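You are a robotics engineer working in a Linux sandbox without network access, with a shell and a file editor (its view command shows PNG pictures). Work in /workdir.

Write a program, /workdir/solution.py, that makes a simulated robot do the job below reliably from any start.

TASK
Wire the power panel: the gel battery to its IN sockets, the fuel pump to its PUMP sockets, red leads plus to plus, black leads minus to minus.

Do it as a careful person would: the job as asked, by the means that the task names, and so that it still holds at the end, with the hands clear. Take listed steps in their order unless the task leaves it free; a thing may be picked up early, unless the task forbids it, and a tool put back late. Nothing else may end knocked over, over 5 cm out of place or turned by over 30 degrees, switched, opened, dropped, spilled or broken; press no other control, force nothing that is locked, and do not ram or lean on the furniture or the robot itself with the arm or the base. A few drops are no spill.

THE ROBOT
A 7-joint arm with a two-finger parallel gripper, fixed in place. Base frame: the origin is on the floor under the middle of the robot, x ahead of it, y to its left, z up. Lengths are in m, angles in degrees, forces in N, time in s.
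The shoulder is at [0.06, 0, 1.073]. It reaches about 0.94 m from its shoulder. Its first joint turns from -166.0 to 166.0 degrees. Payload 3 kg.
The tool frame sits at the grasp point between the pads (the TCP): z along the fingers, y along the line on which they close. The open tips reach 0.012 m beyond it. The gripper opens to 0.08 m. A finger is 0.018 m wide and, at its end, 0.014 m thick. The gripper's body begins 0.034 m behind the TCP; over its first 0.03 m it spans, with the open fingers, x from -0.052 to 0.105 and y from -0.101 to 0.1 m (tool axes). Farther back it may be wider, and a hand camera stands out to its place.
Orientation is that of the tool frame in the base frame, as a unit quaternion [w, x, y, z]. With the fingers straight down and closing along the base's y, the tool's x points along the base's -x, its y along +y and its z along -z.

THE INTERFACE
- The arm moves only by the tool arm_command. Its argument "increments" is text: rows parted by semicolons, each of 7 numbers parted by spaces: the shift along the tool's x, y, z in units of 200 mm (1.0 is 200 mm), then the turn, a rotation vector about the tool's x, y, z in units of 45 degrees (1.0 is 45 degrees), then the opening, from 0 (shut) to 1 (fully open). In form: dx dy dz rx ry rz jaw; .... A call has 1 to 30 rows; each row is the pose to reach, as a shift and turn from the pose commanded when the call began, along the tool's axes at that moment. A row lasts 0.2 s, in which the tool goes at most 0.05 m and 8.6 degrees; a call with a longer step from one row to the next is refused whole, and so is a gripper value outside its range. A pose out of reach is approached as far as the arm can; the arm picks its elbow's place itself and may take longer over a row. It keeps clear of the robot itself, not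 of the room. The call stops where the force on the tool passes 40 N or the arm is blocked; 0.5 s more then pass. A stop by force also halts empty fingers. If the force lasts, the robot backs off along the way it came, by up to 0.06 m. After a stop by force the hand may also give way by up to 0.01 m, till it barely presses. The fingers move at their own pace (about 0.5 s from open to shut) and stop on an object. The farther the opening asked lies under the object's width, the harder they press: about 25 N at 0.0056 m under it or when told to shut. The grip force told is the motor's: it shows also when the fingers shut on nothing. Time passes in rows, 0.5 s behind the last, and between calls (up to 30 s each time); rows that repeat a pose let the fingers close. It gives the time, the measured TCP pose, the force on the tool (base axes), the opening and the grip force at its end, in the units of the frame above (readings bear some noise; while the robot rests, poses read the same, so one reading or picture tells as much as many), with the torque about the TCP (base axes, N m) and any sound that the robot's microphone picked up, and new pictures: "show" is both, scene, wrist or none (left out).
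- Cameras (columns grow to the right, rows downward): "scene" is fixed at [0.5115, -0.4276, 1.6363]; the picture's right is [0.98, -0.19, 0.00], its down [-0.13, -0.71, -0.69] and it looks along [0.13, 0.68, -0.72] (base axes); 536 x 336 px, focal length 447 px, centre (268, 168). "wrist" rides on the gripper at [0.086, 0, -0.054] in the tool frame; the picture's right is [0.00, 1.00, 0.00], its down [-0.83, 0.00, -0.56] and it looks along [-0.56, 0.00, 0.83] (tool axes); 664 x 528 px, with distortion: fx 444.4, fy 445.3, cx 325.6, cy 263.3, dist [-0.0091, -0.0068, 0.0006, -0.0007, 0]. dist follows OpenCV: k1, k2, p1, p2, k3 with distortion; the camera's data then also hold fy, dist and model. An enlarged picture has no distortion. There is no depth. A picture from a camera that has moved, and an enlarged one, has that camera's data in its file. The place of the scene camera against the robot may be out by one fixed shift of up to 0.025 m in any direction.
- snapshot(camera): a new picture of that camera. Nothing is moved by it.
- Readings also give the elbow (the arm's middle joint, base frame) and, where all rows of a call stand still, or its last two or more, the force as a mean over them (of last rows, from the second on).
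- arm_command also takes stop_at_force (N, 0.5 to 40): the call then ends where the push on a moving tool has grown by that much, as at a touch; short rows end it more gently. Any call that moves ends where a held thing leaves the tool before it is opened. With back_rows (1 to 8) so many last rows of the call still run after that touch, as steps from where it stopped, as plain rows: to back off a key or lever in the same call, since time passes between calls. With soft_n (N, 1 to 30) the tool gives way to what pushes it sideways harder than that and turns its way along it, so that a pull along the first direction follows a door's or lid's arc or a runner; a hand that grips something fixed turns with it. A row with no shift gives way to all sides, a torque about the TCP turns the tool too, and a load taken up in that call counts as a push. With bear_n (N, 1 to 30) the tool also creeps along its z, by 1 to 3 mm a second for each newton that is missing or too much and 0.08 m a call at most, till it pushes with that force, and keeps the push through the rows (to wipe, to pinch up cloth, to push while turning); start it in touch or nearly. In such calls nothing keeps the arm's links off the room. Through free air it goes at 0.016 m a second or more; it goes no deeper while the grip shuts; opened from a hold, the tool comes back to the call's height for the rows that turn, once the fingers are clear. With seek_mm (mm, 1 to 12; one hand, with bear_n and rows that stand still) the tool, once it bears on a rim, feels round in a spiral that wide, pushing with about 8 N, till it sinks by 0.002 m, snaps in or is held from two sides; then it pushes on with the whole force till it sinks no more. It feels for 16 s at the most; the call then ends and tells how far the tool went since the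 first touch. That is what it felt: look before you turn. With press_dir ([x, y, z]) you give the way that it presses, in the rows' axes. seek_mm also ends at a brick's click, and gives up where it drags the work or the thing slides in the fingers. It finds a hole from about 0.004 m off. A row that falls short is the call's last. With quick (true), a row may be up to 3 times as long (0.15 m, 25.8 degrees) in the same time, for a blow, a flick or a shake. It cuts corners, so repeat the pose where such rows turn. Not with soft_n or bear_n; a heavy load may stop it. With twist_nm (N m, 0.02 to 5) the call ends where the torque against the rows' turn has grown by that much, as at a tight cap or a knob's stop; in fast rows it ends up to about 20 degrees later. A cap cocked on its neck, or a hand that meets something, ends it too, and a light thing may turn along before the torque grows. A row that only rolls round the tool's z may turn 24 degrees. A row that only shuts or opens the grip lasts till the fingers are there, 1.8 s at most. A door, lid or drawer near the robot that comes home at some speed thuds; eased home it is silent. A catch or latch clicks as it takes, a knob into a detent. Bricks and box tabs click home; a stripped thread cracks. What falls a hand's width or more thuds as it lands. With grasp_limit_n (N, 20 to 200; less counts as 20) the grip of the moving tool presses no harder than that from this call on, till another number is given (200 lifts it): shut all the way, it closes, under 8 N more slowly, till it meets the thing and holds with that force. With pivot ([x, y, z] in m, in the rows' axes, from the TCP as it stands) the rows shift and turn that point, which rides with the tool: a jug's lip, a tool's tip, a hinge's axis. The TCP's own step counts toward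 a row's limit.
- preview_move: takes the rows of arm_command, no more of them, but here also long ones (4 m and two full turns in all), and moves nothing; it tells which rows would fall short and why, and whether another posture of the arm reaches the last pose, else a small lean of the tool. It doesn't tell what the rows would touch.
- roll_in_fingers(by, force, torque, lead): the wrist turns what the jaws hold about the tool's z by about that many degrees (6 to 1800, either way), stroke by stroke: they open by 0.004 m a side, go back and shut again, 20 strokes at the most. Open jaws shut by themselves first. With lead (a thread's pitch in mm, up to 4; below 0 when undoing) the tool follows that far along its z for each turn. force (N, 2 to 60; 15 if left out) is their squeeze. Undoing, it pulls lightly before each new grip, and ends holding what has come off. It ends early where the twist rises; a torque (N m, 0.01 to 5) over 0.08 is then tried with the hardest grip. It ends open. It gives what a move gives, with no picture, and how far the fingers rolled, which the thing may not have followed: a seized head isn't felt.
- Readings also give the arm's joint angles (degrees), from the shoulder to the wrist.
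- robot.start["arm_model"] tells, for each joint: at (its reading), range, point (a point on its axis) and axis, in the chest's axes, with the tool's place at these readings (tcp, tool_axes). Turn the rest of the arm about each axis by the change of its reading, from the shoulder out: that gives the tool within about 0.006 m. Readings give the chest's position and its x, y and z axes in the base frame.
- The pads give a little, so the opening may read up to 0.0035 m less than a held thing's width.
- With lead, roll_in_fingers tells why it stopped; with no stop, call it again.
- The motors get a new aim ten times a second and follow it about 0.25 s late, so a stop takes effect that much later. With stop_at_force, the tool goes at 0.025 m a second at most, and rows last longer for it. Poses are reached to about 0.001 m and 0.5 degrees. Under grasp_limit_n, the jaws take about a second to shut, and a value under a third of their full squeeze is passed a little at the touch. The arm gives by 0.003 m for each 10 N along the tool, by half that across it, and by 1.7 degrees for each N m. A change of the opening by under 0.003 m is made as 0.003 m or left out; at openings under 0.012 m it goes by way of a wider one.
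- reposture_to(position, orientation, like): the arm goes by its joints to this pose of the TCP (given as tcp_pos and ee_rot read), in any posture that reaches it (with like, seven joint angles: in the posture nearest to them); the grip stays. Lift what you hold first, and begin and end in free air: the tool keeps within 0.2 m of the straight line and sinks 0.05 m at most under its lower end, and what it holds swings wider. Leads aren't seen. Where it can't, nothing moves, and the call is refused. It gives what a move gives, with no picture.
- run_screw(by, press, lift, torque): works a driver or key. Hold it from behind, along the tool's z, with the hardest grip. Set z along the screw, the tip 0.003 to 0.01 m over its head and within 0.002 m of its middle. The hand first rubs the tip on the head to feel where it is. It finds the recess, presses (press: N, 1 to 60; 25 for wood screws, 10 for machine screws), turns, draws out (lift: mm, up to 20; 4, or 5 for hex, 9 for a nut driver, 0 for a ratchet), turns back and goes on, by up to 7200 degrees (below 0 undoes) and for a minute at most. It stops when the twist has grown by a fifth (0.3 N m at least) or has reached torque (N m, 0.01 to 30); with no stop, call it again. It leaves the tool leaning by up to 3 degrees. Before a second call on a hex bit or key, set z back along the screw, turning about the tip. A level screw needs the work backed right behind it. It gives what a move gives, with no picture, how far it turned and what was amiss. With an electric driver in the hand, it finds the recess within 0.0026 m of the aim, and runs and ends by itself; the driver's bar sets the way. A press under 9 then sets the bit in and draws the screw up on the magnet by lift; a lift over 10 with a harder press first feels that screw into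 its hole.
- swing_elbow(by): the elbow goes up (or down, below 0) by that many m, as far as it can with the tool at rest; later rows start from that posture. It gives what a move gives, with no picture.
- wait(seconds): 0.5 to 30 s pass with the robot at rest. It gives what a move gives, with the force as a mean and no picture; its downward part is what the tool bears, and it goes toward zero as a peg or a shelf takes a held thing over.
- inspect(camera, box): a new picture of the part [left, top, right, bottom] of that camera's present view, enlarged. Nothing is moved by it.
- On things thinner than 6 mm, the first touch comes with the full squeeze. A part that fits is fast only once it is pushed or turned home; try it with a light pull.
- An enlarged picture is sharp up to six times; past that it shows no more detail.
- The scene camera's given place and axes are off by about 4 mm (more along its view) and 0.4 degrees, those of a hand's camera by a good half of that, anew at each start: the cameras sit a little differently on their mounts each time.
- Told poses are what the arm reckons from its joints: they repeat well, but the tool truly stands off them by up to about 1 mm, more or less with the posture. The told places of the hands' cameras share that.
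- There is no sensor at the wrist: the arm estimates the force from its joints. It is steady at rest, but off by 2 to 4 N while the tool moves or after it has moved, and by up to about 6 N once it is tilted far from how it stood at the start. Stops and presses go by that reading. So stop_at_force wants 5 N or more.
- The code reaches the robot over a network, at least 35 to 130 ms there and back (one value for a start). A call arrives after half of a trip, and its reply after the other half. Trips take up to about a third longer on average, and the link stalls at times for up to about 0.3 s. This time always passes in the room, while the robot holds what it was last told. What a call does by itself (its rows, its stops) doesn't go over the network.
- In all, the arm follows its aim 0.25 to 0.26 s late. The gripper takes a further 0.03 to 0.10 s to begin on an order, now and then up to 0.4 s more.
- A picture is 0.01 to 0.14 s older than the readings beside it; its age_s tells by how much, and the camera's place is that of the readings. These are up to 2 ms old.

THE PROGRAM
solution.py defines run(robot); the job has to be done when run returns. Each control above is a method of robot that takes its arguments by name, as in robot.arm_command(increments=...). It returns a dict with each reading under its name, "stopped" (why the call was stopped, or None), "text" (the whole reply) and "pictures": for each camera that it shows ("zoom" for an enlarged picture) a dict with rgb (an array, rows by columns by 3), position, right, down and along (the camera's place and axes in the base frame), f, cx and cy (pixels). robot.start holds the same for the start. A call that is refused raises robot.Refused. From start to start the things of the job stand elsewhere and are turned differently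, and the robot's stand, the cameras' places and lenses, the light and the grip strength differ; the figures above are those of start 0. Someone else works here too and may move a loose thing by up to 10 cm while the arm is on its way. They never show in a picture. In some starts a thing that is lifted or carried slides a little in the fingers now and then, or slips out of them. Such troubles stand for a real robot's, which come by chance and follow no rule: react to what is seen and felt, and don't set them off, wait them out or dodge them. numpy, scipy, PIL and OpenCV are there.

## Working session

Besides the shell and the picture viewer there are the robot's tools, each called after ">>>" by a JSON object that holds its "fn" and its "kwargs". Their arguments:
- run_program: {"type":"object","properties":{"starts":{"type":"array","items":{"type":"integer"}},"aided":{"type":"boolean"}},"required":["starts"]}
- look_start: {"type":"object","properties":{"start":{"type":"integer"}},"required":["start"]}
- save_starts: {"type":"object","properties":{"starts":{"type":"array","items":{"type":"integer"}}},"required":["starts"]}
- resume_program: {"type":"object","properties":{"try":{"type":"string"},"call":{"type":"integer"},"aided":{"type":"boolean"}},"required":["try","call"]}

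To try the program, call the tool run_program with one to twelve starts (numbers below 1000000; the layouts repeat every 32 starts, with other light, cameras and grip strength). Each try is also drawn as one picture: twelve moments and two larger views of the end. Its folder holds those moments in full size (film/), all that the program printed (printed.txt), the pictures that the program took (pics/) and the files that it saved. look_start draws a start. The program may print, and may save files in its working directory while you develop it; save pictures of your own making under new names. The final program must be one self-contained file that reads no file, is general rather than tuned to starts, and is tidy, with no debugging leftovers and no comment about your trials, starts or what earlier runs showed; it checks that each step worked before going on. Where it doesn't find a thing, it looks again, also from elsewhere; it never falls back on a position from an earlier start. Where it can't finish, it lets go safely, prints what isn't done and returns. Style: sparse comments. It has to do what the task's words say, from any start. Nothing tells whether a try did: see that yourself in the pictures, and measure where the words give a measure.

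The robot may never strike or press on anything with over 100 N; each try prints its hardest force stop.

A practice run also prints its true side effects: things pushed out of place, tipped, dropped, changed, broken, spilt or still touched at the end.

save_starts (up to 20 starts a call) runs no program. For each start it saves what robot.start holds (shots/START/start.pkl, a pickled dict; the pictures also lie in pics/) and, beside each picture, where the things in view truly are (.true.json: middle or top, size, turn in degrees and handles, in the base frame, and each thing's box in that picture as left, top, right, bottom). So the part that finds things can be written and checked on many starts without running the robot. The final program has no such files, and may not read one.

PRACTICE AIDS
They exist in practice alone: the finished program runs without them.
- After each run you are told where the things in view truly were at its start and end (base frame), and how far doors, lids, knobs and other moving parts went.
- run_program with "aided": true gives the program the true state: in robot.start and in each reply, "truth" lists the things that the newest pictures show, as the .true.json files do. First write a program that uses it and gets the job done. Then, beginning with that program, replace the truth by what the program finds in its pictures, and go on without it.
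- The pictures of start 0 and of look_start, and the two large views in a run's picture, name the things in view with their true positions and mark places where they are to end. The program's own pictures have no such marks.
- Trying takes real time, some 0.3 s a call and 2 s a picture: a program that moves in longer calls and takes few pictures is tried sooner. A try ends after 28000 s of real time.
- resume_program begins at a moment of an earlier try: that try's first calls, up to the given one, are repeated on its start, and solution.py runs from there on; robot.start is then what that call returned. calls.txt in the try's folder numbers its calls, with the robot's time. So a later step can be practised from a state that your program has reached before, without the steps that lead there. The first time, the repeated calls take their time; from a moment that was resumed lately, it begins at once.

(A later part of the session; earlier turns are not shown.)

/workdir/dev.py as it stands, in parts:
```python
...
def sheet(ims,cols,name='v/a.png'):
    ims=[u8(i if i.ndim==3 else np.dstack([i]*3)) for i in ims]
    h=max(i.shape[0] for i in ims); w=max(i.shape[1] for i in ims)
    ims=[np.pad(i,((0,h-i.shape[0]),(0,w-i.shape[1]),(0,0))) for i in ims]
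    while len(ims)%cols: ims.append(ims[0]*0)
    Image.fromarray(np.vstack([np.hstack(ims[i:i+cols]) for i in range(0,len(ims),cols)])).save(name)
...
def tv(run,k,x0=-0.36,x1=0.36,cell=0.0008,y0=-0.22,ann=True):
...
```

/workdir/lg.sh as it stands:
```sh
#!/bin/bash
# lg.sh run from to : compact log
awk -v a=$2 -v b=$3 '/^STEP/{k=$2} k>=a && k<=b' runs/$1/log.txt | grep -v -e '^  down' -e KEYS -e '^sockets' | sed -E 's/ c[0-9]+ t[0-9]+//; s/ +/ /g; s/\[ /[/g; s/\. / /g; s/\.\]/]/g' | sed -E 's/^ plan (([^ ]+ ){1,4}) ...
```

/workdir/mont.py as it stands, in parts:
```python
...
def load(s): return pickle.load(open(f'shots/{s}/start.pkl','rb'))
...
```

>>> {"fn": "run_program", "kwargs": {"starts": [2051,2049,2048,2050,2052,2053,2054,2055,2056,2057,2058,2059]}}

```text
start 2051: the program ran to its end; ended at 418 s after 255 calls; force stops 0; side effects: none; picture: runs/021_start2051/film.png
truly, at the start (base frame, m): red lead middle [0.221, 0.359, 0.819]; red plug middle [0.216, 0.458, 0.826], turned -36.0 degrees; red plug middle [0.316, 0.385, 0.826], turned -36.0 degrees; black lead middle [0.477, 0.183, 0.823]; black plug middle [0.494, 0.279, 0.826], turned -49.0 degrees; black plug middle [0.575, 0.186, 0.826], turned -48.0 degrees; red lead middle [0.512, 0.149, 0.824]; red plug middle [0.518, 0.248, 0.826], turned -41.0 degrees; red plug middle [0.61, 0.165, 0.826], turned -42.0 degrees; black lead middle [0.651, -0.006, 0.822]; black plug middle [0.607, 0.083, 0.826], turned -12.0 degrees; black plug middle [0.728, 0.056, 0.826], turned -12.0 degrees
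truly, at the end (base frame, m): red lead middle [0.392, 0.37, 0.86]; red plug middle [0.402, 0.468, 0.868], turned -45.0 degrees; red plug middle [0.49, 0.38, 0.868], turned -45.0 degrees; black lead middle [0.422, 0.339, 0.845]; black plug middle [0.426, 0.444, 0.868], turned -45.0 degrees; black plug middle [0.514, 0.356, 0.868], turned -45.0 degrees; red lead middle [0.606, 0.167, 0.86]; red plug middle [0.624, 0.245, 0.868], turned -45.0 degrees; red plug middle [0.72, 0.15, 0.868], turned -46.0 degrees; black lead middle [0.643, 0.12, 0.86]; black plug middle [0.648, 0.221, 0.868], turned -45.0 degrees; black plug middle [0.744, 0.126, 0.868], turned -45.0 degrees; shop rag middle [0.869, 0.28, 0.823], its own corners [[0.726, 0.275, 0.823], [0.869, 0.139, 0.823], [1.006, 0.282, 0.824], [0.864, 0.418, 0.823]], 100% lying open
truly, parts that move: bench scale tare button slides from 0 (shut) to 2 (open) mm: -0 at the start, -0 to -0 on the way, -0 at the end
None [1 1 1 1 1 1 1 1] moves 11 j3 156 0k 1k 2k

start 2049: the program ran to its end; ended at 664 s after 378 calls; force stops 0; side effects: none; picture: runs/021_start2049/film.png
truly, at the start (base frame, m): red lead middle [0.252, 0.368, 0.822]; red plug middle [0.299, 0.455, 0.826], turned -67.0 degrees; red plug middle [0.347, 0.34, 0.826], turned -67.0 degrees; black lead middle [0.518, 0.148, 0.822]; black plug middle [0.526, 0.246, 0.826], turned -43.0 degrees; black plug middle [0.616, 0.161, 0.826], turned -43.0 degrees; red lead middle [0.534, 0.078, 0.822]; red plug middle [0.536, 0.177, 0.826], turned -40.0 degrees; red plug middle [0.631, 0.097, 0.826], turned -40.0 degrees; black lead middle [0.79, -0.041, 0.822]; black plug middle [0.758, 0.052, 0.826], turned -20.0 degrees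; black plug middle [0.874, 0.01, 0.826], turned -20.0 degrees; wheel nut middle [0.276, 0.796, 0.85], turned -12.0 degrees; front foam wheel middle [0.278, 0.806, 0.85], turned -12.0 degrees
truly, at the end (base frame, m): red lead middle [0.427, 0.334, 0.862]; red plug middle [0.437, 0.433, 0.868], turned -45.0 degrees; red plug middle [0.525, 0.345, 0.868], turned -45.0 degrees; black lead middle [0.451, 0.311, 0.86]; black plug middle [0.461, 0.409, 0.868], turned -45.0 degrees; black plug middle [0.549, 0.321, 0.868], turned -45.0 degrees; red lead middle [0.655, 0.109, 0.857]; red plug middle [0.66, 0.21, 0.868], turned -45.0 degrees; red plug middle [0.755, 0.115, 0.868], turned -45.0 degrees; black lead middle [0.678, 0.085, 0.861]; black plug middle [0.684, 0.186, 0.868], turned -45.0 degrees; black plug middle [0.779, 0.091, 0.868], turned -45.0 degrees; shop rag middle [0.905, 0.245, 0.823], its own corners [[0.761, 0.24, 0.823], [0.904, 0.104, 0.823], [1.041, 0.247, 0.824], [0.899, 0.383, 0.823]], 100% lying open
truly, parts that move: bench scale tare button slides from 0 (shut) to 2 (open) mm: -0 at the start, -0 to -0 on the way, -0 at the end; degreaser spray trigger turns from 0 (shut) to 20 (open) degrees: -0 at the start, -0 to -0 on the way, -0 at the end
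None [1 1 1 1 1 1 1 1] moves 19 j3 140 plan15

start 2048: the program ran to its end; ended at 530 s after 308 calls; force stops 0; side effects: none; picture: runs/021_start2048/film.png
truly, at the start (base frame, m): red lead middle [0.328, 0.375, 0.822]; red plug middle [0.369, 0.465, 0.826], turned -63.0 degrees; red plug middle [0.425, 0.355, 0.826], turned -63.0 degrees; black lead middle [0.492, 0.216, 0.824]; black plug middle [0.497, 0.315, 0.826], turned -42.0 degrees; black plug middle [0.59, 0.232, 0.826], turned -42.0 degrees; red lead middle [0.573, 0.175, 0.822]; red plug middle [0.586, 0.273, 0.826], turned -46.0 degrees; red plug middle [0.672, 0.183, 0.826], turned -46.0 degrees; black lead middle [0.747, -0.057, 0.822]; black plug middle [0.755, 0.042, 0.826], turned -43.0 degrees; black plug middle [0.845, -0.043, 0.826], turned -43.0 degrees
truly, at the end (base frame, m): red lead middle [0.497, 0.335, 0.861]; red plug middle [0.508, 0.433, 0.868], turned -45.0 degrees; red plug middle [0.596, 0.345, 0.868], turned -45.0 degrees; black lead middle [0.523, 0.31, 0.858]; black plug middle [0.532, 0.409, 0.868], turned -45.0 degrees; black plug middle [0.62, 0.32, 0.868], turned -45.0 degrees; red lead middle [0.725, 0.109, 0.859]; red plug middle [0.73, 0.21, 0.868], turned -45.0 degrees; red plug middle [0.826, 0.115, 0.868], turned -45.0 degrees; black lead middle [0.749, 0.085, 0.862]; black plug middle [0.754, 0.186, 0.868], turned -45.0 degrees; black plug middle [0.85, 0.091, 0.868], turned -45.0 degrees; shop rag middle [0.975, 0.245, 0.823], its own corners [[0.832, 0.24, 0.823], [0.975, 0.104, 0.823], [1.112, 0.247, 0.824], [0.97, 0.383, 0.823]], 100% lying open
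truly, parts that move: bench scale tare button slides from 0 (shut) to 2 (open) mm: -0 at the start, -0 to -0 on the way, -0 at the end
None [1 1 1 1 1 1 1 1] moves 15 j3 37 plan14

start 2050: the program ran to its end; ended at 414 s after 253 calls; force stops 0; side effects: none; picture: runs/021_start2050/film.png
truly, at the start (base frame, m): red lead middle [0.35, 0.422, 0.822]; red plug middle [0.403, 0.505, 0.826], turned -71.0 degrees; red plug middle [0.443, 0.388, 0.826], turned -71.0 degrees; black lead middle [0.506, 0.3, 0.822]; black plug middle [0.526, 0.396, 0.826], turned -50.0 degrees; black plug middle [0.605, 0.301, 0.826], turned -50.0 degrees; red lead middle [0.624, 0.164, 0.822]; red plug middle [0.645, 0.26, 0.826], turned -52.0 degrees; red plug middle [0.722, 0.163, 0.826], turned -52.0 degrees; black lead middle [0.793, 0.035, 0.822]; black plug middle [0.782, 0.133, 0.826], turned -33.0 degrees; black plug middle [0.887, 0.066, 0.826], turned -33.0 degrees
truly, at the end (base frame, m): red lead middle [0.497, 0.402, 0.861]; red plug middle [0.507, 0.504, 0.868], turned -45.0 degrees; red plug middle [0.596, 0.415, 0.868], turned -45.0 degrees; black lead middle [0.522, 0.381, 0.86]; black plug middle [0.531, 0.48, 0.868], turned -45.0 degrees; black plug middle [0.62, 0.391, 0.868], turned -45.0 degrees; red lead middle [0.722, 0.179, 0.86]; red plug middle [0.73, 0.281, 0.868], turned -45.0 degrees; red plug middle [0.826, 0.185, 0.868], turned -45.0 degrees; black lead middle [0.751, 0.156, 0.86]; black plug middle [0.754, 0.257, 0.868], turned -45.0 degrees; black plug middle [0.85, 0.161, 0.868], turned -45.0 degrees; nitro engine middle [0.663, 0.683, 0.865], turned -65.0 degrees; clutch shoe middle [0.51, 0.788, 0.822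], turned -6.0 degrees
truly, parts that move: bench scale tare button slides from 0 (shut) to 2 (open) mm: -0 at the start, -0 to -0 on the way, -0 at the end
None [1 1 1 1 1 1 1 1] moves 12 j3 38 plan10 7stop

start 2052: the program ran to its end; ended at 410 s after 242 calls; force stops 0; side effects: none; picture: runs/021_start2052/film.png
truly, at the start (base frame, m): red lead middle [0.351, 0.321, 0.821]; red plug middle [0.33, 0.417, 0.826], turned -27.0 degrees; red plug middle [0.441, 0.361, 0.826], turned -27.0 degrees; black lead middle [0.491, 0.251, 0.822]; black plug middle [0.498, 0.349, 0.826], turned -43.0 degrees; black plug middle [0.589, 0.265, 0.826], turned -43.0 degrees; red lead middle [0.607, 0.101, 0.822]; red plug middle [0.644, 0.192, 0.826], turned -61.0 degrees; red plug middle [0.704, 0.084, 0.826], turned -61.0 degrees; black lead middle [0.76, -0.038, 0.822]; black plug middle [0.8, 0.052, 0.826], turned -63.0 degrees; black plug middle [0.857, -0.058, 0.826], turned -62.0 degrees
truly, at the end (base frame, m): red lead middle [0.496, 0.332, 0.861]; red plug middle [0.507, 0.433, 0.868], turned -45.0 degrees; red plug middle [0.596, 0.345, 0.868], turned -45.0 degrees; black lead middle [0.522, 0.311, 0.86]; black plug middle [0.532, 0.409, 0.868], turned -45.0 degrees; black plug middle [0.62, 0.32, 0.868], turned -45.0 degrees; red lead middle [0.723, 0.108, 0.86]; red plug middle [0.73, 0.21, 0.868], turned -45.0 degrees; red plug middle [0.826, 0.115, 0.868], turned -45.0 degrees; black lead middle [0.75, 0.086, 0.86]; black plug middle [0.754, 0.186, 0.868], turned -45.0 degrees; black plug middle [0.85, 0.091, 0.868], turned -45.0 degrees; shop rag middle [0.975, 0.245, 0.823], its own corners [[0.832, 0.24, 0.823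], [0.975, 0.104, 0.823], [1.112, 0.247, 0.824], [0.97, 0.383, 0.823]], 100% lying open
truly, parts that move: bench scale tare button slides from 0 (shut) to 2 (open) mm: -0 at the start, -0 to -0 on the way, -0 at the end
None [1 1 1 1 1 1 1 1] moves 11 j3 39 plan11

start 2053: the program ran to its end; ended at 467 s after 274 calls; force stops 0; side effects: none; picture: runs/021_start2053/film.png
truly, at the start (base frame, m): red lead middle [0.282, 0.456, 0.822]; red plug middle [0.299, 0.553, 0.826], turned -49.0 degrees; red plug middle [0.38, 0.459, 0.826], turned -49.0 degrees; black lead middle [0.395, 0.298, 0.822]; black plug middle [0.398, 0.397, 0.826], turned -41.0 degrees; black plug middle [0.492, 0.316, 0.826], turned -41.0 degrees; red lead middle [0.436, 0.272, 0.824]; red plug middle [0.457, 0.368, 0.826], turned -52.0 degrees; red plug middle [0.534, 0.271, 0.826], turned -52.0 degrees; black lead middle [0.543, 0.104, 0.819]; black plug middle [0.574, 0.198, 0.826], turned -57.0 degrees; black plug middle [0.642, 0.094, 0.826], turned -57.0 degrees
truly, at the end (base frame, m): red lead middle [0.392, 0.441, 0.858]; red plug middle [0.402, 0.539, 0.868], turned -45.0 degrees; red plug middle [0.49, 0.45, 0.868], turned -45.0 degrees; black lead middle [0.417, 0.415, 0.861]; black plug middle [0.426, 0.515, 0.868], turned -45.0 degrees; black plug middle [0.514, 0.426, 0.868], turned -45.0 degrees; red lead middle [0.619, 0.215, 0.859]; red plug middle [0.624, 0.316, 0.868], turned -45.0 degrees; red plug middle [0.72, 0.221, 0.868], turned -45.0 degrees; black lead middle [0.643, 0.191, 0.862]; black plug middle [0.648, 0.292, 0.868], turned -45.0 degrees; black plug middle [0.744, 0.197, 0.868], turned -45.0 degrees; shop rag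 middle [0.869, 0.35, 0.823], its own corners [[0.726, 0.346, 0.823], [0.869, 0.21, 0.823], [1.006, 0.353, 0.824], [0.864, 0.489, 0.823]], 100% lying open
truly, parts that move: bench scale tare button slides from 0 (shut) to 2 (open) mm: -0 at the start, -0 to -0 on the way, -0 at the end
None [1 1 1 1 1 1 1 1] moves 13 j3 41 plan12 2stop

start 2054: the program ran to its end; ended at 418 s after 256 calls; force stops 0; side effects: none; picture: runs/021_start2054/film.png
truly, at the start (base frame, m): red lead middle [0.341, 0.463, 0.822]; red plug middle [0.375, 0.556, 0.826], turned -59.0 degrees; red plug middle [0.439, 0.45, 0.826], turned -59.0 degrees; black lead middle [0.491, 0.277, 0.822]; black plug middle [0.524, 0.371, 0.826], turned -59.0 degrees; black plug middle [0.59, 0.259, 0.826], turned -61.0 degrees; red lead middle [0.608, 0.234, 0.824]; red plug middle [0.618, 0.318, 0.826], turned -49.0 degrees; red plug middle [0.712, 0.258, 0.826], turned -45.0 degrees; black lead middle [0.662, 0.157, 0.822]; black plug middle [0.667, 0.256, 0.826], turned -41.0 degrees; black plug middle [0.759, 0.174, 0.826], turned -41.0 degrees
truly, at the end (base frame, m): red lead middle [0.462, 0.441, 0.859]; red plug middle [0.472, 0.539, 0.868], turned -45.0 degrees; red plug middle [0.561, 0.451, 0.868], turned -45.0 degrees; black lead middle [0.486, 0.416, 0.862]; black plug middle [0.496, 0.515, 0.868], turned -45.0 degrees; black plug middle [0.585, 0.427, 0.868], turned -45.0 degrees; red lead middle [0.691, 0.215, 0.858]; red plug middle [0.695, 0.316, 0.868], turned -45.0 degrees; red plug middle [0.79, 0.221, 0.868], turned -45.0 degrees; black lead middle [0.716, 0.187, 0.861]; black plug middle [0.719, 0.292, 0.868], turned -45.0 degrees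; black plug middle [0.814, 0.197, 0.868], turned -45.0 degrees; shop rag middle [0.94, 0.351, 0.823], its own corners [[0.796, 0.346, 0.823], [0.939, 0.21, 0.823], [1.077, 0.353, 0.824], [0.934, 0.489, 0.823]], 100% lying open
truly, parts that move: bench scale tare button slides from 0 (shut) to 2 (open) mm: -0 at the start, -0 to -0 on the way, -0 at the end
None [1 1 1 1 1 1 1 1] moves 12 j3 40 plan13

start 2055: the program ran to its end; ended at 311 s after 186 calls; force stops 0; side effects: none; picture: runs/021_start2055/film.png
truly, at the start (base frame, m): red lead middle [0.398, 0.403, 0.823]; red plug middle [0.424, 0.5, 0.826], turned -51.0 degrees; red plug middle [0.493, 0.403, 0.826], turned -50.0 degrees; black lead middle [0.474, 0.352, 0.822]; black plug middle [0.461, 0.452, 0.826], turned -30.0 degrees; black plug middle [0.562, 0.386, 0.826], turned -27.0 degrees; red lead middle [0.608, 0.22, 0.822]; red plug middle [0.601, 0.318, 0.826], turned -35.0 degrees; red plug middle [0.703, 0.248, 0.826], turned -35.0 degrees; black lead middle [0.654, 0.087, 0.821]; black plug middle [0.694, 0.177, 0.826], turned -63.0 degrees; black plug middle [0.75, 0.067, 0.826], turned -63.0 degrees
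truly, at the end (base frame, m): red lead middle [0.463, 0.443, 0.859]; red plug middle [0.472, 0.539, 0.868], turned -45.0 degrees; red plug middle [0.561, 0.451, 0.868], turned -45.0 degrees; black lead middle [0.485, 0.414, 0.86]; black plug middle [0.496, 0.515, 0.868], turned -45.0 degrees; black plug middle [0.585, 0.427, 0.868], turned -45.0 degrees; red lead middle [0.689, 0.215, 0.859]; red plug middle [0.695, 0.316, 0.868], turned -45.0 degrees; red plug middle [0.79, 0.221, 0.868], turned -45.0 degrees; black lead middle [0.715, 0.189, 0.861]; black plug middle [0.719, 0.292, 0.868], turned -45.0 degrees; black plug middle [0.815, 0.197, 0.868], turned -45.0 degrees; shop rag middle [0.94, 0.351, 0.823], its own corners [[0.796, 0.346, 0.823], [0.939, 0.21, 0.823], [1.077, 0.353, 0.824], [0.934, 0.489, 0.823]], 100% lying open
truly, parts that move: bench scale tare button slides from 0 (shut) to 2 (open) mm: -0 at the start, -0 to -0 on the way, -0 at the end
None [1 1 1 1 1 1 1 1] moves 8 j3 33 plan8

start 2056: the program ran to its end; ended at 411 s after 240 calls; force stops 0; side effects: none; picture: runs/021_start2056/film.png
truly, at the start (base frame, m): red lead middle [0.395, 0.27, 0.823]; red plug middle [0.407, 0.368, 0.826], turned -46.0 degrees; red plug middle [0.494, 0.279, 0.826], turned -46.0 degrees; black lead middle [0.456, 0.255, 0.822]; black plug middle [0.49, 0.348, 0.826], turned -59.0 degrees; black plug middle [0.554, 0.242, 0.826], turned -59.0 degrees; red lead middle [0.598, 0.16, 0.822]; red plug middle [0.618, 0.257, 0.826], turned -50.0 degrees; red plug middle [0.697, 0.162, 0.826], turned -50.0 degrees; black lead middle [0.769, -0.015, 0.822]; black plug middle [0.778, 0.083, 0.826], turned -44.0 degrees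; black plug middle [0.868, -0.003, 0.826], turned -44.0 degrees
truly, at the end (base frame, m): red lead middle [0.498, 0.337, 0.859]; red plug middle [0.508, 0.433, 0.868], turned -45.0 degrees; red plug middle [0.596, 0.345, 0.868], turned -45.0 degrees; black lead middle [0.52, 0.308, 0.86]; black plug middle [0.532, 0.409, 0.868], turned -45.0 degrees; black plug middle [0.62, 0.321, 0.868], turned -45.0 degrees; red lead middle [0.725, 0.109, 0.86]; red plug middle [0.73, 0.21, 0.868], turned -45.0 degrees; red plug middle [0.826, 0.115, 0.868], turned -45.0 degrees; black lead middle [0.749, 0.085, 0.862]; black plug middle [0.754, 0.186, 0.868], turned -45.0 degrees; black plug middle [0.85, 0.091, 0.868], turned -45.0 degrees; shop rag middle [0.975, 0.245, 0.823], its own corners [[0.832, 0.24, 0.823], [0.975, 0.104, 0.823], [1.112, 0.247, 0.824], [0.97, 0.383, 0.823]], 100% lying open
truly, parts that move: bench scale tare button slides from 0 (shut) to 2 (open) mm: -0 at the start, -0 to -0 on the way, -0 at the end
None [1 1 1 1 1 1 1 1] moves 11 j3 41 plan10

start 2057: the program ran to its end; ended at 401 s after 240 calls; force stops 0; side effects: none; picture: runs/021_start2057/film.png
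truly, at the start (base frame, m): red lead middle [0.228, 0.336, 0.818]; red plug middle [0.246, 0.433, 0.826], turned -49.0 degrees; red plug middle [0.327, 0.339, 0.826], turned -49.0 degrees; black lead middle [0.379, 0.27, 0.822]; black plug middle [0.381, 0.369, 0.826], turned -41.0 degrees; black plug middle [0.476, 0.288, 0.826], turned -40.0 degrees; red lead middle [0.532, 0.154, 0.822]; red plug middle [0.53, 0.253, 0.826], turned -38.0 degrees; red plug middle [0.628, 0.177, 0.826], turned -38.0 degrees; black lead middle [0.753, -0.022, 0.822]; black plug middle [0.706, 0.065, 0.826], turned -11.0 degrees; black plug middle [0.828, 0.042, 0.826], turned -11.0 degrees
truly, at the end (base frame, m): red lead middle [0.391, 0.37, 0.861]; red plug middle [0.402, 0.468, 0.868], turned -45.0 degrees; red plug middle [0.49, 0.38, 0.868], turned -45.0 degrees; black lead middle [0.416, 0.346, 0.859]; black plug middle [0.426, 0.444, 0.868], turned -45.0 degrees; black plug middle [0.514, 0.356, 0.868], turned -45.0 degrees; red lead middle [0.619, 0.144, 0.859]; red plug middle [0.624, 0.245, 0.868], turned -45.0 degrees; red plug middle [0.72, 0.15, 0.868], turned -45.0 degrees; black lead middle [0.643, 0.12, 0.862]; black plug middle [0.648, 0.221, 0.868], turned -45.0 degrees; black plug middle [0.744, 0.126, 0.868], turned -45.0 degrees; shop rag middle [0.869, 0.28, 0.823], its own corners [[0.726, 0.275, 0.823], [0.869, 0.139, 0.823], [1.006, 0.282, 0.824], [0.864, 0.418, 0.823]], 100% lying open
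truly, parts that move: bench scale tare button slides from 0 (shut) to 2 (open) mm: -0 at the start, -0 to -0 on the way, -0 at the end
None [1 1 1 1 1 1 1 1] moves 11 j3 133 plan11

start 2058: the program ran to its end; ended at 366 s after 225 calls; force stops 0; side effects: none; picture: runs/021_start2058/film.png
truly, at the start (base frame, m): red lead middle [0.303, 0.302, 0.821]; red plug middle [0.292, 0.399, 0.826], turned -31.0 degrees; red plug middle [0.398, 0.335, 0.826], turned -35.0 degrees; black lead middle [0.421, 0.233, 0.822]; black plug middle [0.454, 0.326, 0.826], turned -58.0 degrees; black plug middle [0.519, 0.22, 0.826], turned -58.0 degrees; red lead middle [0.567, 0.099, 0.822]; red plug middle [0.617, 0.185, 0.826], turned -69.0 degrees; red plug middle [0.661, 0.069, 0.826], turned -69.0 degrees; black lead middle [0.686, -0.05, 0.822]; black plug middle [0.741, 0.033, 0.826], turned -72.0 degrees; black plug middle [0.778, -0.085, 0.826], turned -72.0 degrees
truly, at the end (base frame, m): red lead middle [0.462, 0.299, 0.861]; red plug middle [0.472, 0.397, 0.868], turned -45.0 degrees; red plug middle [0.561, 0.309, 0.868], turned -45.0 degrees; black lead middle [0.487, 0.275, 0.859]; black plug middle [0.496, 0.373, 0.868], turned -45.0 degrees; black plug middle [0.585, 0.285, 0.868], turned -45.0 degrees; red lead middle [0.686, 0.074, 0.86]; red plug middle [0.695, 0.175, 0.868], turned -45.0 degrees; red plug middle [0.791, 0.079, 0.868], turned -45.0 degrees; black lead middle [0.715, 0.05, 0.86]; black plug middle [0.719, 0.151, 0.868], turned -45.0 degrees; black plug middle [0.815, 0.055, 0.868], turned -45.0 degrees; nitro engine middle [0.628, 0.577, 0.865], turned -65.0 degrees
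truly, parts that move: bench scale tare button slides from 0 (shut) to 2 (open) mm: -0 at the start, -0 to -0 on the way, -0 at the end
None [1 1 1 1 1 1 1 1] moves 10 j3 40 plan10

start 2059: the program ran to its end; ended at 712 s after 406 calls; force stops 0; side effects: none; picture: runs/021_start2059/film.png
truly, at the start (base frame, m): red lead middle [0.375, 0.486, 0.822]; red plug middle [0.34, 0.579, 0.826], turned -18.0 degrees; red plug middle [0.458, 0.539, 0.826], turned -18.0 degrees; black lead middle [0.574, 0.294, 0.824]; black plug middle [0.584, 0.392, 0.826], turned -44.0 degrees; black plug middle [0.672, 0.306, 0.826], turned -45.0 degrees; red lead middle [0.613, 0.261, 0.824]; red plug middle [0.613, 0.361, 0.826], turned -37.0 degrees; red plug middle [0.707, 0.281, 0.826], turned -38.0 degrees; black lead middle [0.71, 0.118, 0.822]; black plug middle [0.74, 0.212, 0.826], turned -56.0 degrees; black plug middle [0.809, 0.109, 0.826], turned -56.0 degrees
truly, at the end (base frame, m): red lead middle [0.498, 0.476, 0.859]; red plug middle [0.508, 0.574, 0.868], turned -45.0 degrees; red plug middle [0.596, 0.486, 0.868], turned -45.0 degrees; black lead middle [0.522, 0.452, 0.862]; black plug middle [0.532, 0.55, 0.868], turned -45.0 degrees; black plug middle [0.62, 0.462, 0.868], turned -45.0 degrees; red lead middle [0.725, 0.25, 0.859]; red plug middle [0.73, 0.351, 0.868], turned -45.0 degrees; red plug middle [0.826, 0.256, 0.868], turned -45.0 degrees; black lead middle [0.749, 0.226, 0.862]; black plug middle [0.754, 0.327, 0.868], turned -45.0 degrees; black plug middle [0.85, 0.232, 0.868], turned -45.0 degrees; shop rag middle [0.976, 0.386, 0.823], its own corners [[0.832, 0.381, 0.823], [0.975, 0.245, 0.823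], [1.112, 0.388, 0.824], [0.97, 0.524, 0.823]], 100% lying open
truly, parts that move: bench scale tare button slides from 0 (shut) to 2 (open) mm: -0 at the start, -0 to -0 on the way, -0 at the end
None [1 1 1 1 1 1 1 1] moves 21 j3 33 plan14 15stop
```

```bash
cd /workdir; grep SWING runs/021_start2051/log.txt | head -14 | cut -c1-170; grep -c SWING runs/021*/log.txt | tr '\n' ' '; grep STOP runs/021*/log.txt | cut -c1-220; python3 -c "
import numpy as np,glob
np.set_printoptions(precision=0,suppress=True,linewidth=200)
j=np.load('runs/021_start2051/joints.npy')
k=np.flatnonzero(abs(j[:,3])>90); print(k)
for r in j[k[0]-4:k[0]+16]: print(r)
"
```

```text
  SWING [40.5, 21.3, -35.5, 91.1, -0.3, 86.8, -39.5] [14.7, 18.2, -4.5, 90.8, -9.9, 87.7, -32.8] None 1.7000000000000028 [ 0.  1. -0.]
  SWING [42.7, 21.8, -38.2, 91.4, 0.7, 86.7, -40.3] [16.3, 18.1, -6.7, 91.2, -9.2, 87.3, -33.4] None 1.799999999999983 [ 0. -1.  0.]
  SWING [40.9, 21.5, -36.0, 91.0, -0.4, 87.0, -40.0] [16.7, 18.4, -6.9, 90.7, -9.5, 87.7, -33.6] None 1.6999999999999886 [ 0. -0.  0.]
  SWING [42.1, 21.5, -37.4, 91.4, 0.0, 86.6, -40.2] [16.6, 18.0, -6.8, 91.3, -9.5, 87.2, -33.6] None 1.700000000000017 [ 0. -0.  0.]
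  SWING [11.6, -0.9, 43.8, 115.1, 3.8, 85.1, 9.2] [11.7, -0.8, 43.8, 115.1, 3.8, 85.2, 9.2] None 2.0 [ 0.  0. -0.]
  SWING [-4.4, -1.6, 59.4, 115.5, 4.9, 84.8, 8.4] [13.2, -1.1, 41.9, 115.4, 4.3, 84.8, 9.0] None 2.5 [0. 0. 0.]
  SWING [-39.3, -28.0, 84.0, 113.7, 25.8, 91.4, -10.5] [46.5, -0.6, 8.9, 115.1, 3.8, 85.0, 9.1] None 3.5 [-0.  0.  1.]
  SWING [41.2, 21.5, -36.3, 91.3, -0.1, 86.7, -39.9] [16.4, 18.2, -6.7, 91.2, -9.3, 87.2, -33.4] None 1.6999999999999886 [ 0.  0. -1.]
runs/021_start2048/log.txt:1 runs/021_start2049/log.txt:9 runs/021_start2050/log.txt:0 runs/021_start2051/log.txt:8 runs/021_start2052/log.txt:3 runs/021_start2053/log.txt:2 runs/021_start2054/log.txt:2 runs/021_start2055/log.txt:0 runs/021_start2056/log.txt:3 runs/021_start2057/log.txt:2 runs/021_start2058/log.txt:3 runs/021_start2059/log.txt:0 runs/021_start2050/log.txt:  STOP 160 [ 190.4 -155.9   37.8] [ 0.8 -2.4 -1.6] o0.0 stopped in row 16: the held thing left the tool; the commanded pose is now the measured one
runs/021_start2053/log.txt:  STOP 65 [119.9 -76.5  18.4] [-0.2  2.1  3.4] o11.2 stopped in row 16: the force on the tool changed by as much as was asked; the commanded pose now lies on the r
runs/021_start2059/log.txt:  STOP 296 [180.7 -55.2  64.3] [-0.6 -0.7 -1. ] o0.0 stopped in row 14: the held thing left the tool; the commanded pose is now the measured one
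[112 113 114 115 116 117 118 119 124 125 126 127 128 129 130 131]
[  7.  12.  -1.  44. 115.   4.  85.   9.]
[  7.   1.   1.  31. 114.  -5.  85. -12.]
[  7.  -7.  19.  21.  91. -17.  89. -28.]
[  8.  15. -14.  67. 160.  25.   8.   4.]
[  8. -64. -13. 141. 156.  10.  -5.  15.]
[  8. -75. -16. 152. 154.   8.  -8.  16.]
[  8. -75. -16. 152. 154.   8.  -8.  16.]
[  8. -18.  -7.  92. 156.  -3.   4.  24.]
[  8. -64. -12. 129. 146.  13.   8.  10.]
[  8. -88. -21. 157. 143.  27.  -2.  -1.]
[  8. -88. -21. 157. 143.  27.  -2.  -1.]
[  8. -30.  -8.  96. 152.   2.   8.  19.]
[  8.  -4.  -2.  59. 116.   5.  85.   8.]
[  8.   2.   1.  29. 114.  -5.  85. -12.]
[  8.  -6.  19.  19.  91. -16.  89. -29.]
[  9.  24. -12.  42. 164.  38.   5. -25.]
[  9. -43. -25. 114. 150.  93.  15. -68.]
[  9. -47. -31. 118. 147.  99.  18. -72.]
[  9. -47. -31. 118. 147.  99.  18. -72.]
[  9. -23. -21.  92. 153.  71.  16. -50.]
```

```bash
cd /workdir && ./lg.sh 021_start2050 7 8 | grep -v SWING; echo; ./lg.sh 021_start2059 14 16 | grep -v SWING; cat > t16.py <<'E'
from dev import *
import sys
sheet([tv('021_start2050',7,0,0.44),tv('021_start2050',8,0,0.44),tv('021_start2059',15,-0.1,0.34),tv('021_start2059',16,-0.1,0.34)],2)
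E
python3 t16.py
```

```text
STEP 7 c153 -258,-62,-18 -185,-134,-7 (1.00) | -131,-69,-12 in-4 (0.93) | in-5 173,-94,-1 (1.00) | in-4 in-4 (0.88) T000001 2/3
 plan r2R! b1L! r0R! r0L! 
 hover [195.4 -186.8 100 ] F [0 -1 -1] o25.0 4 [18 -46.1] 0.72 [-0.3 -1 0 ] 
 shut [172.8 -109.6 16.3] F [1 -1 1] o11.0 
 STOP 160 [190.4 -155.9 37.8] [0.8 -2.4 -1.6] o0.0 stopped in row 16: the held thing left the tool; the commanded pose is now the measured one
STEP 8 c168 -258,-61,-17 -185,-134,-7 (1.00) | -131,-69,-10 in-5 (0.92) | in-5 190,-121,-16 (1.00) | in-4 in-4 (0.89) T000001 2/3
 plan b1L! r0R! r0L! r2R! 
 hover [-139.1 -114.3 100.5] F [0 -1 -1] o21.6 0 [0 0] 0.66 [-0.8 -1 -4.7] 
 shut [-134.1 -83.6 16.7] F [-0 -1 -0] o11.0 
 held [-186 -49.8 57.7] F [1 -0 -0] o11.0 [0.2 35.5 -10.6] 0.0 
 ready [-186.2 -41.5 57.4] F [0 -1 -1] o11.0 
 press [-186 -20.4 58.6] F [1 -4 -1] o11.0 heard: snap it sank and bears again, or 

STEP 14 c268 in-6 -138,-62,13 (1.00) | -38,-83,-15 40,-62,7 (0.99) | in-6 in-5 (0.99) | 202,-49,29 360,-61,-15 (0.93) T000001 3/2
 plan b3R! b3L! r0R! b1L@-12 
 hover [347.8 -107.6 98.5] F [-0 -1 0] o22.0 0 [0 0] 0.60 [-0.6 -0.4 1.3] 
 shut [355.4 -75.6 16.5] F [-1 -0 0] o11.0 
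 held [263.6 -49.6 57.9] F [-0 0 -1] o11.0 [0.6 35.5 -10.2] -0.5 
 ready [263.1 -42 57.4] F [1 -1 -0] o11.0 
 press [263.4 -19.8 58.5] F [-1 -3 -0] o11.0 heard: snap it sank and bears again, or 
 SHORT 284 [22.7, 57.8, -19.6, 29.1, 8.0, 107.8, -33.3] ['out of reach, approached as far as the arm can: row 6 (row 6: the arm is stretched; short by 0.017 m and 4.0 deg
STEP 15 c289 in-6 -138,-62,13 (1.00) | -38,-83,-15 40,-62,6 (0.99) | in-6 in-6 (0.99) | 200,-44,-25 in-5 (0.87) T000001 3/2
 plan b3L! r0R! b1L@-12 b1R! 
 hover [177.7 -87.4 100.5] F [-1 -2 -0] o27.6 8 [-11.9 1.9] 0.49 [-1.6 -1.1 7.4] 
 shut [192.3 -57.3 15.7] F [-1 0 -0] o11.2 
 STOP 296 [180.7 -55.2 64.3] [-0.6 -0.7 -1 ] o0.0 stopped in row 14: the held thing left the tool; the commanded pose is now the measured one
 SHORT 299 [21.6, 56.8, -14.0, 29.3, 2.4, 109.5, -31.8] ['out of reach, approached as far as the arm can: row 6 (row 6: the arm is stretched; short by 0.011 m and 2.0 deg
STEP 16 c304 in-6 -138,-62,13 (1.00) | -38,-82,-15 40,-62,6 (0.99) | in-6 in-6 (0.99) | 184,-38,-7 in-5 (0.84) T000001 3/2
 plan r0R! b1L@-12 b1R! b1L! 
 hover [-127 -107.2 99.5] F [1 -1 0] o22.0 0 [0 0] 0.77 [-0.3 0 0 ] 
 shut [-135.1 -76.5 16.8] F [-0 1 0] o11.0 
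 held [-95.5 -49.5 58.2] F [0 0 -0] o11.0 [0.6 35.5 -11 ] -0.5 
 ready [-95.6 -42.6 58.4] F [-1 0 -1] o11.0 
 press [-95.6 -20.1 58.7] F [0 -3 2] o11.0 heard: snap it sank and bears again, or 
 SHORT 324 [23.3, 57.6, -15.1, 26.4, 2.3, 114.1, -31.3] ['out of reach, approached as far as the arm can: row 6 (row 6: the arm is stretched; short by 0.023 m and 0.0 deg
```

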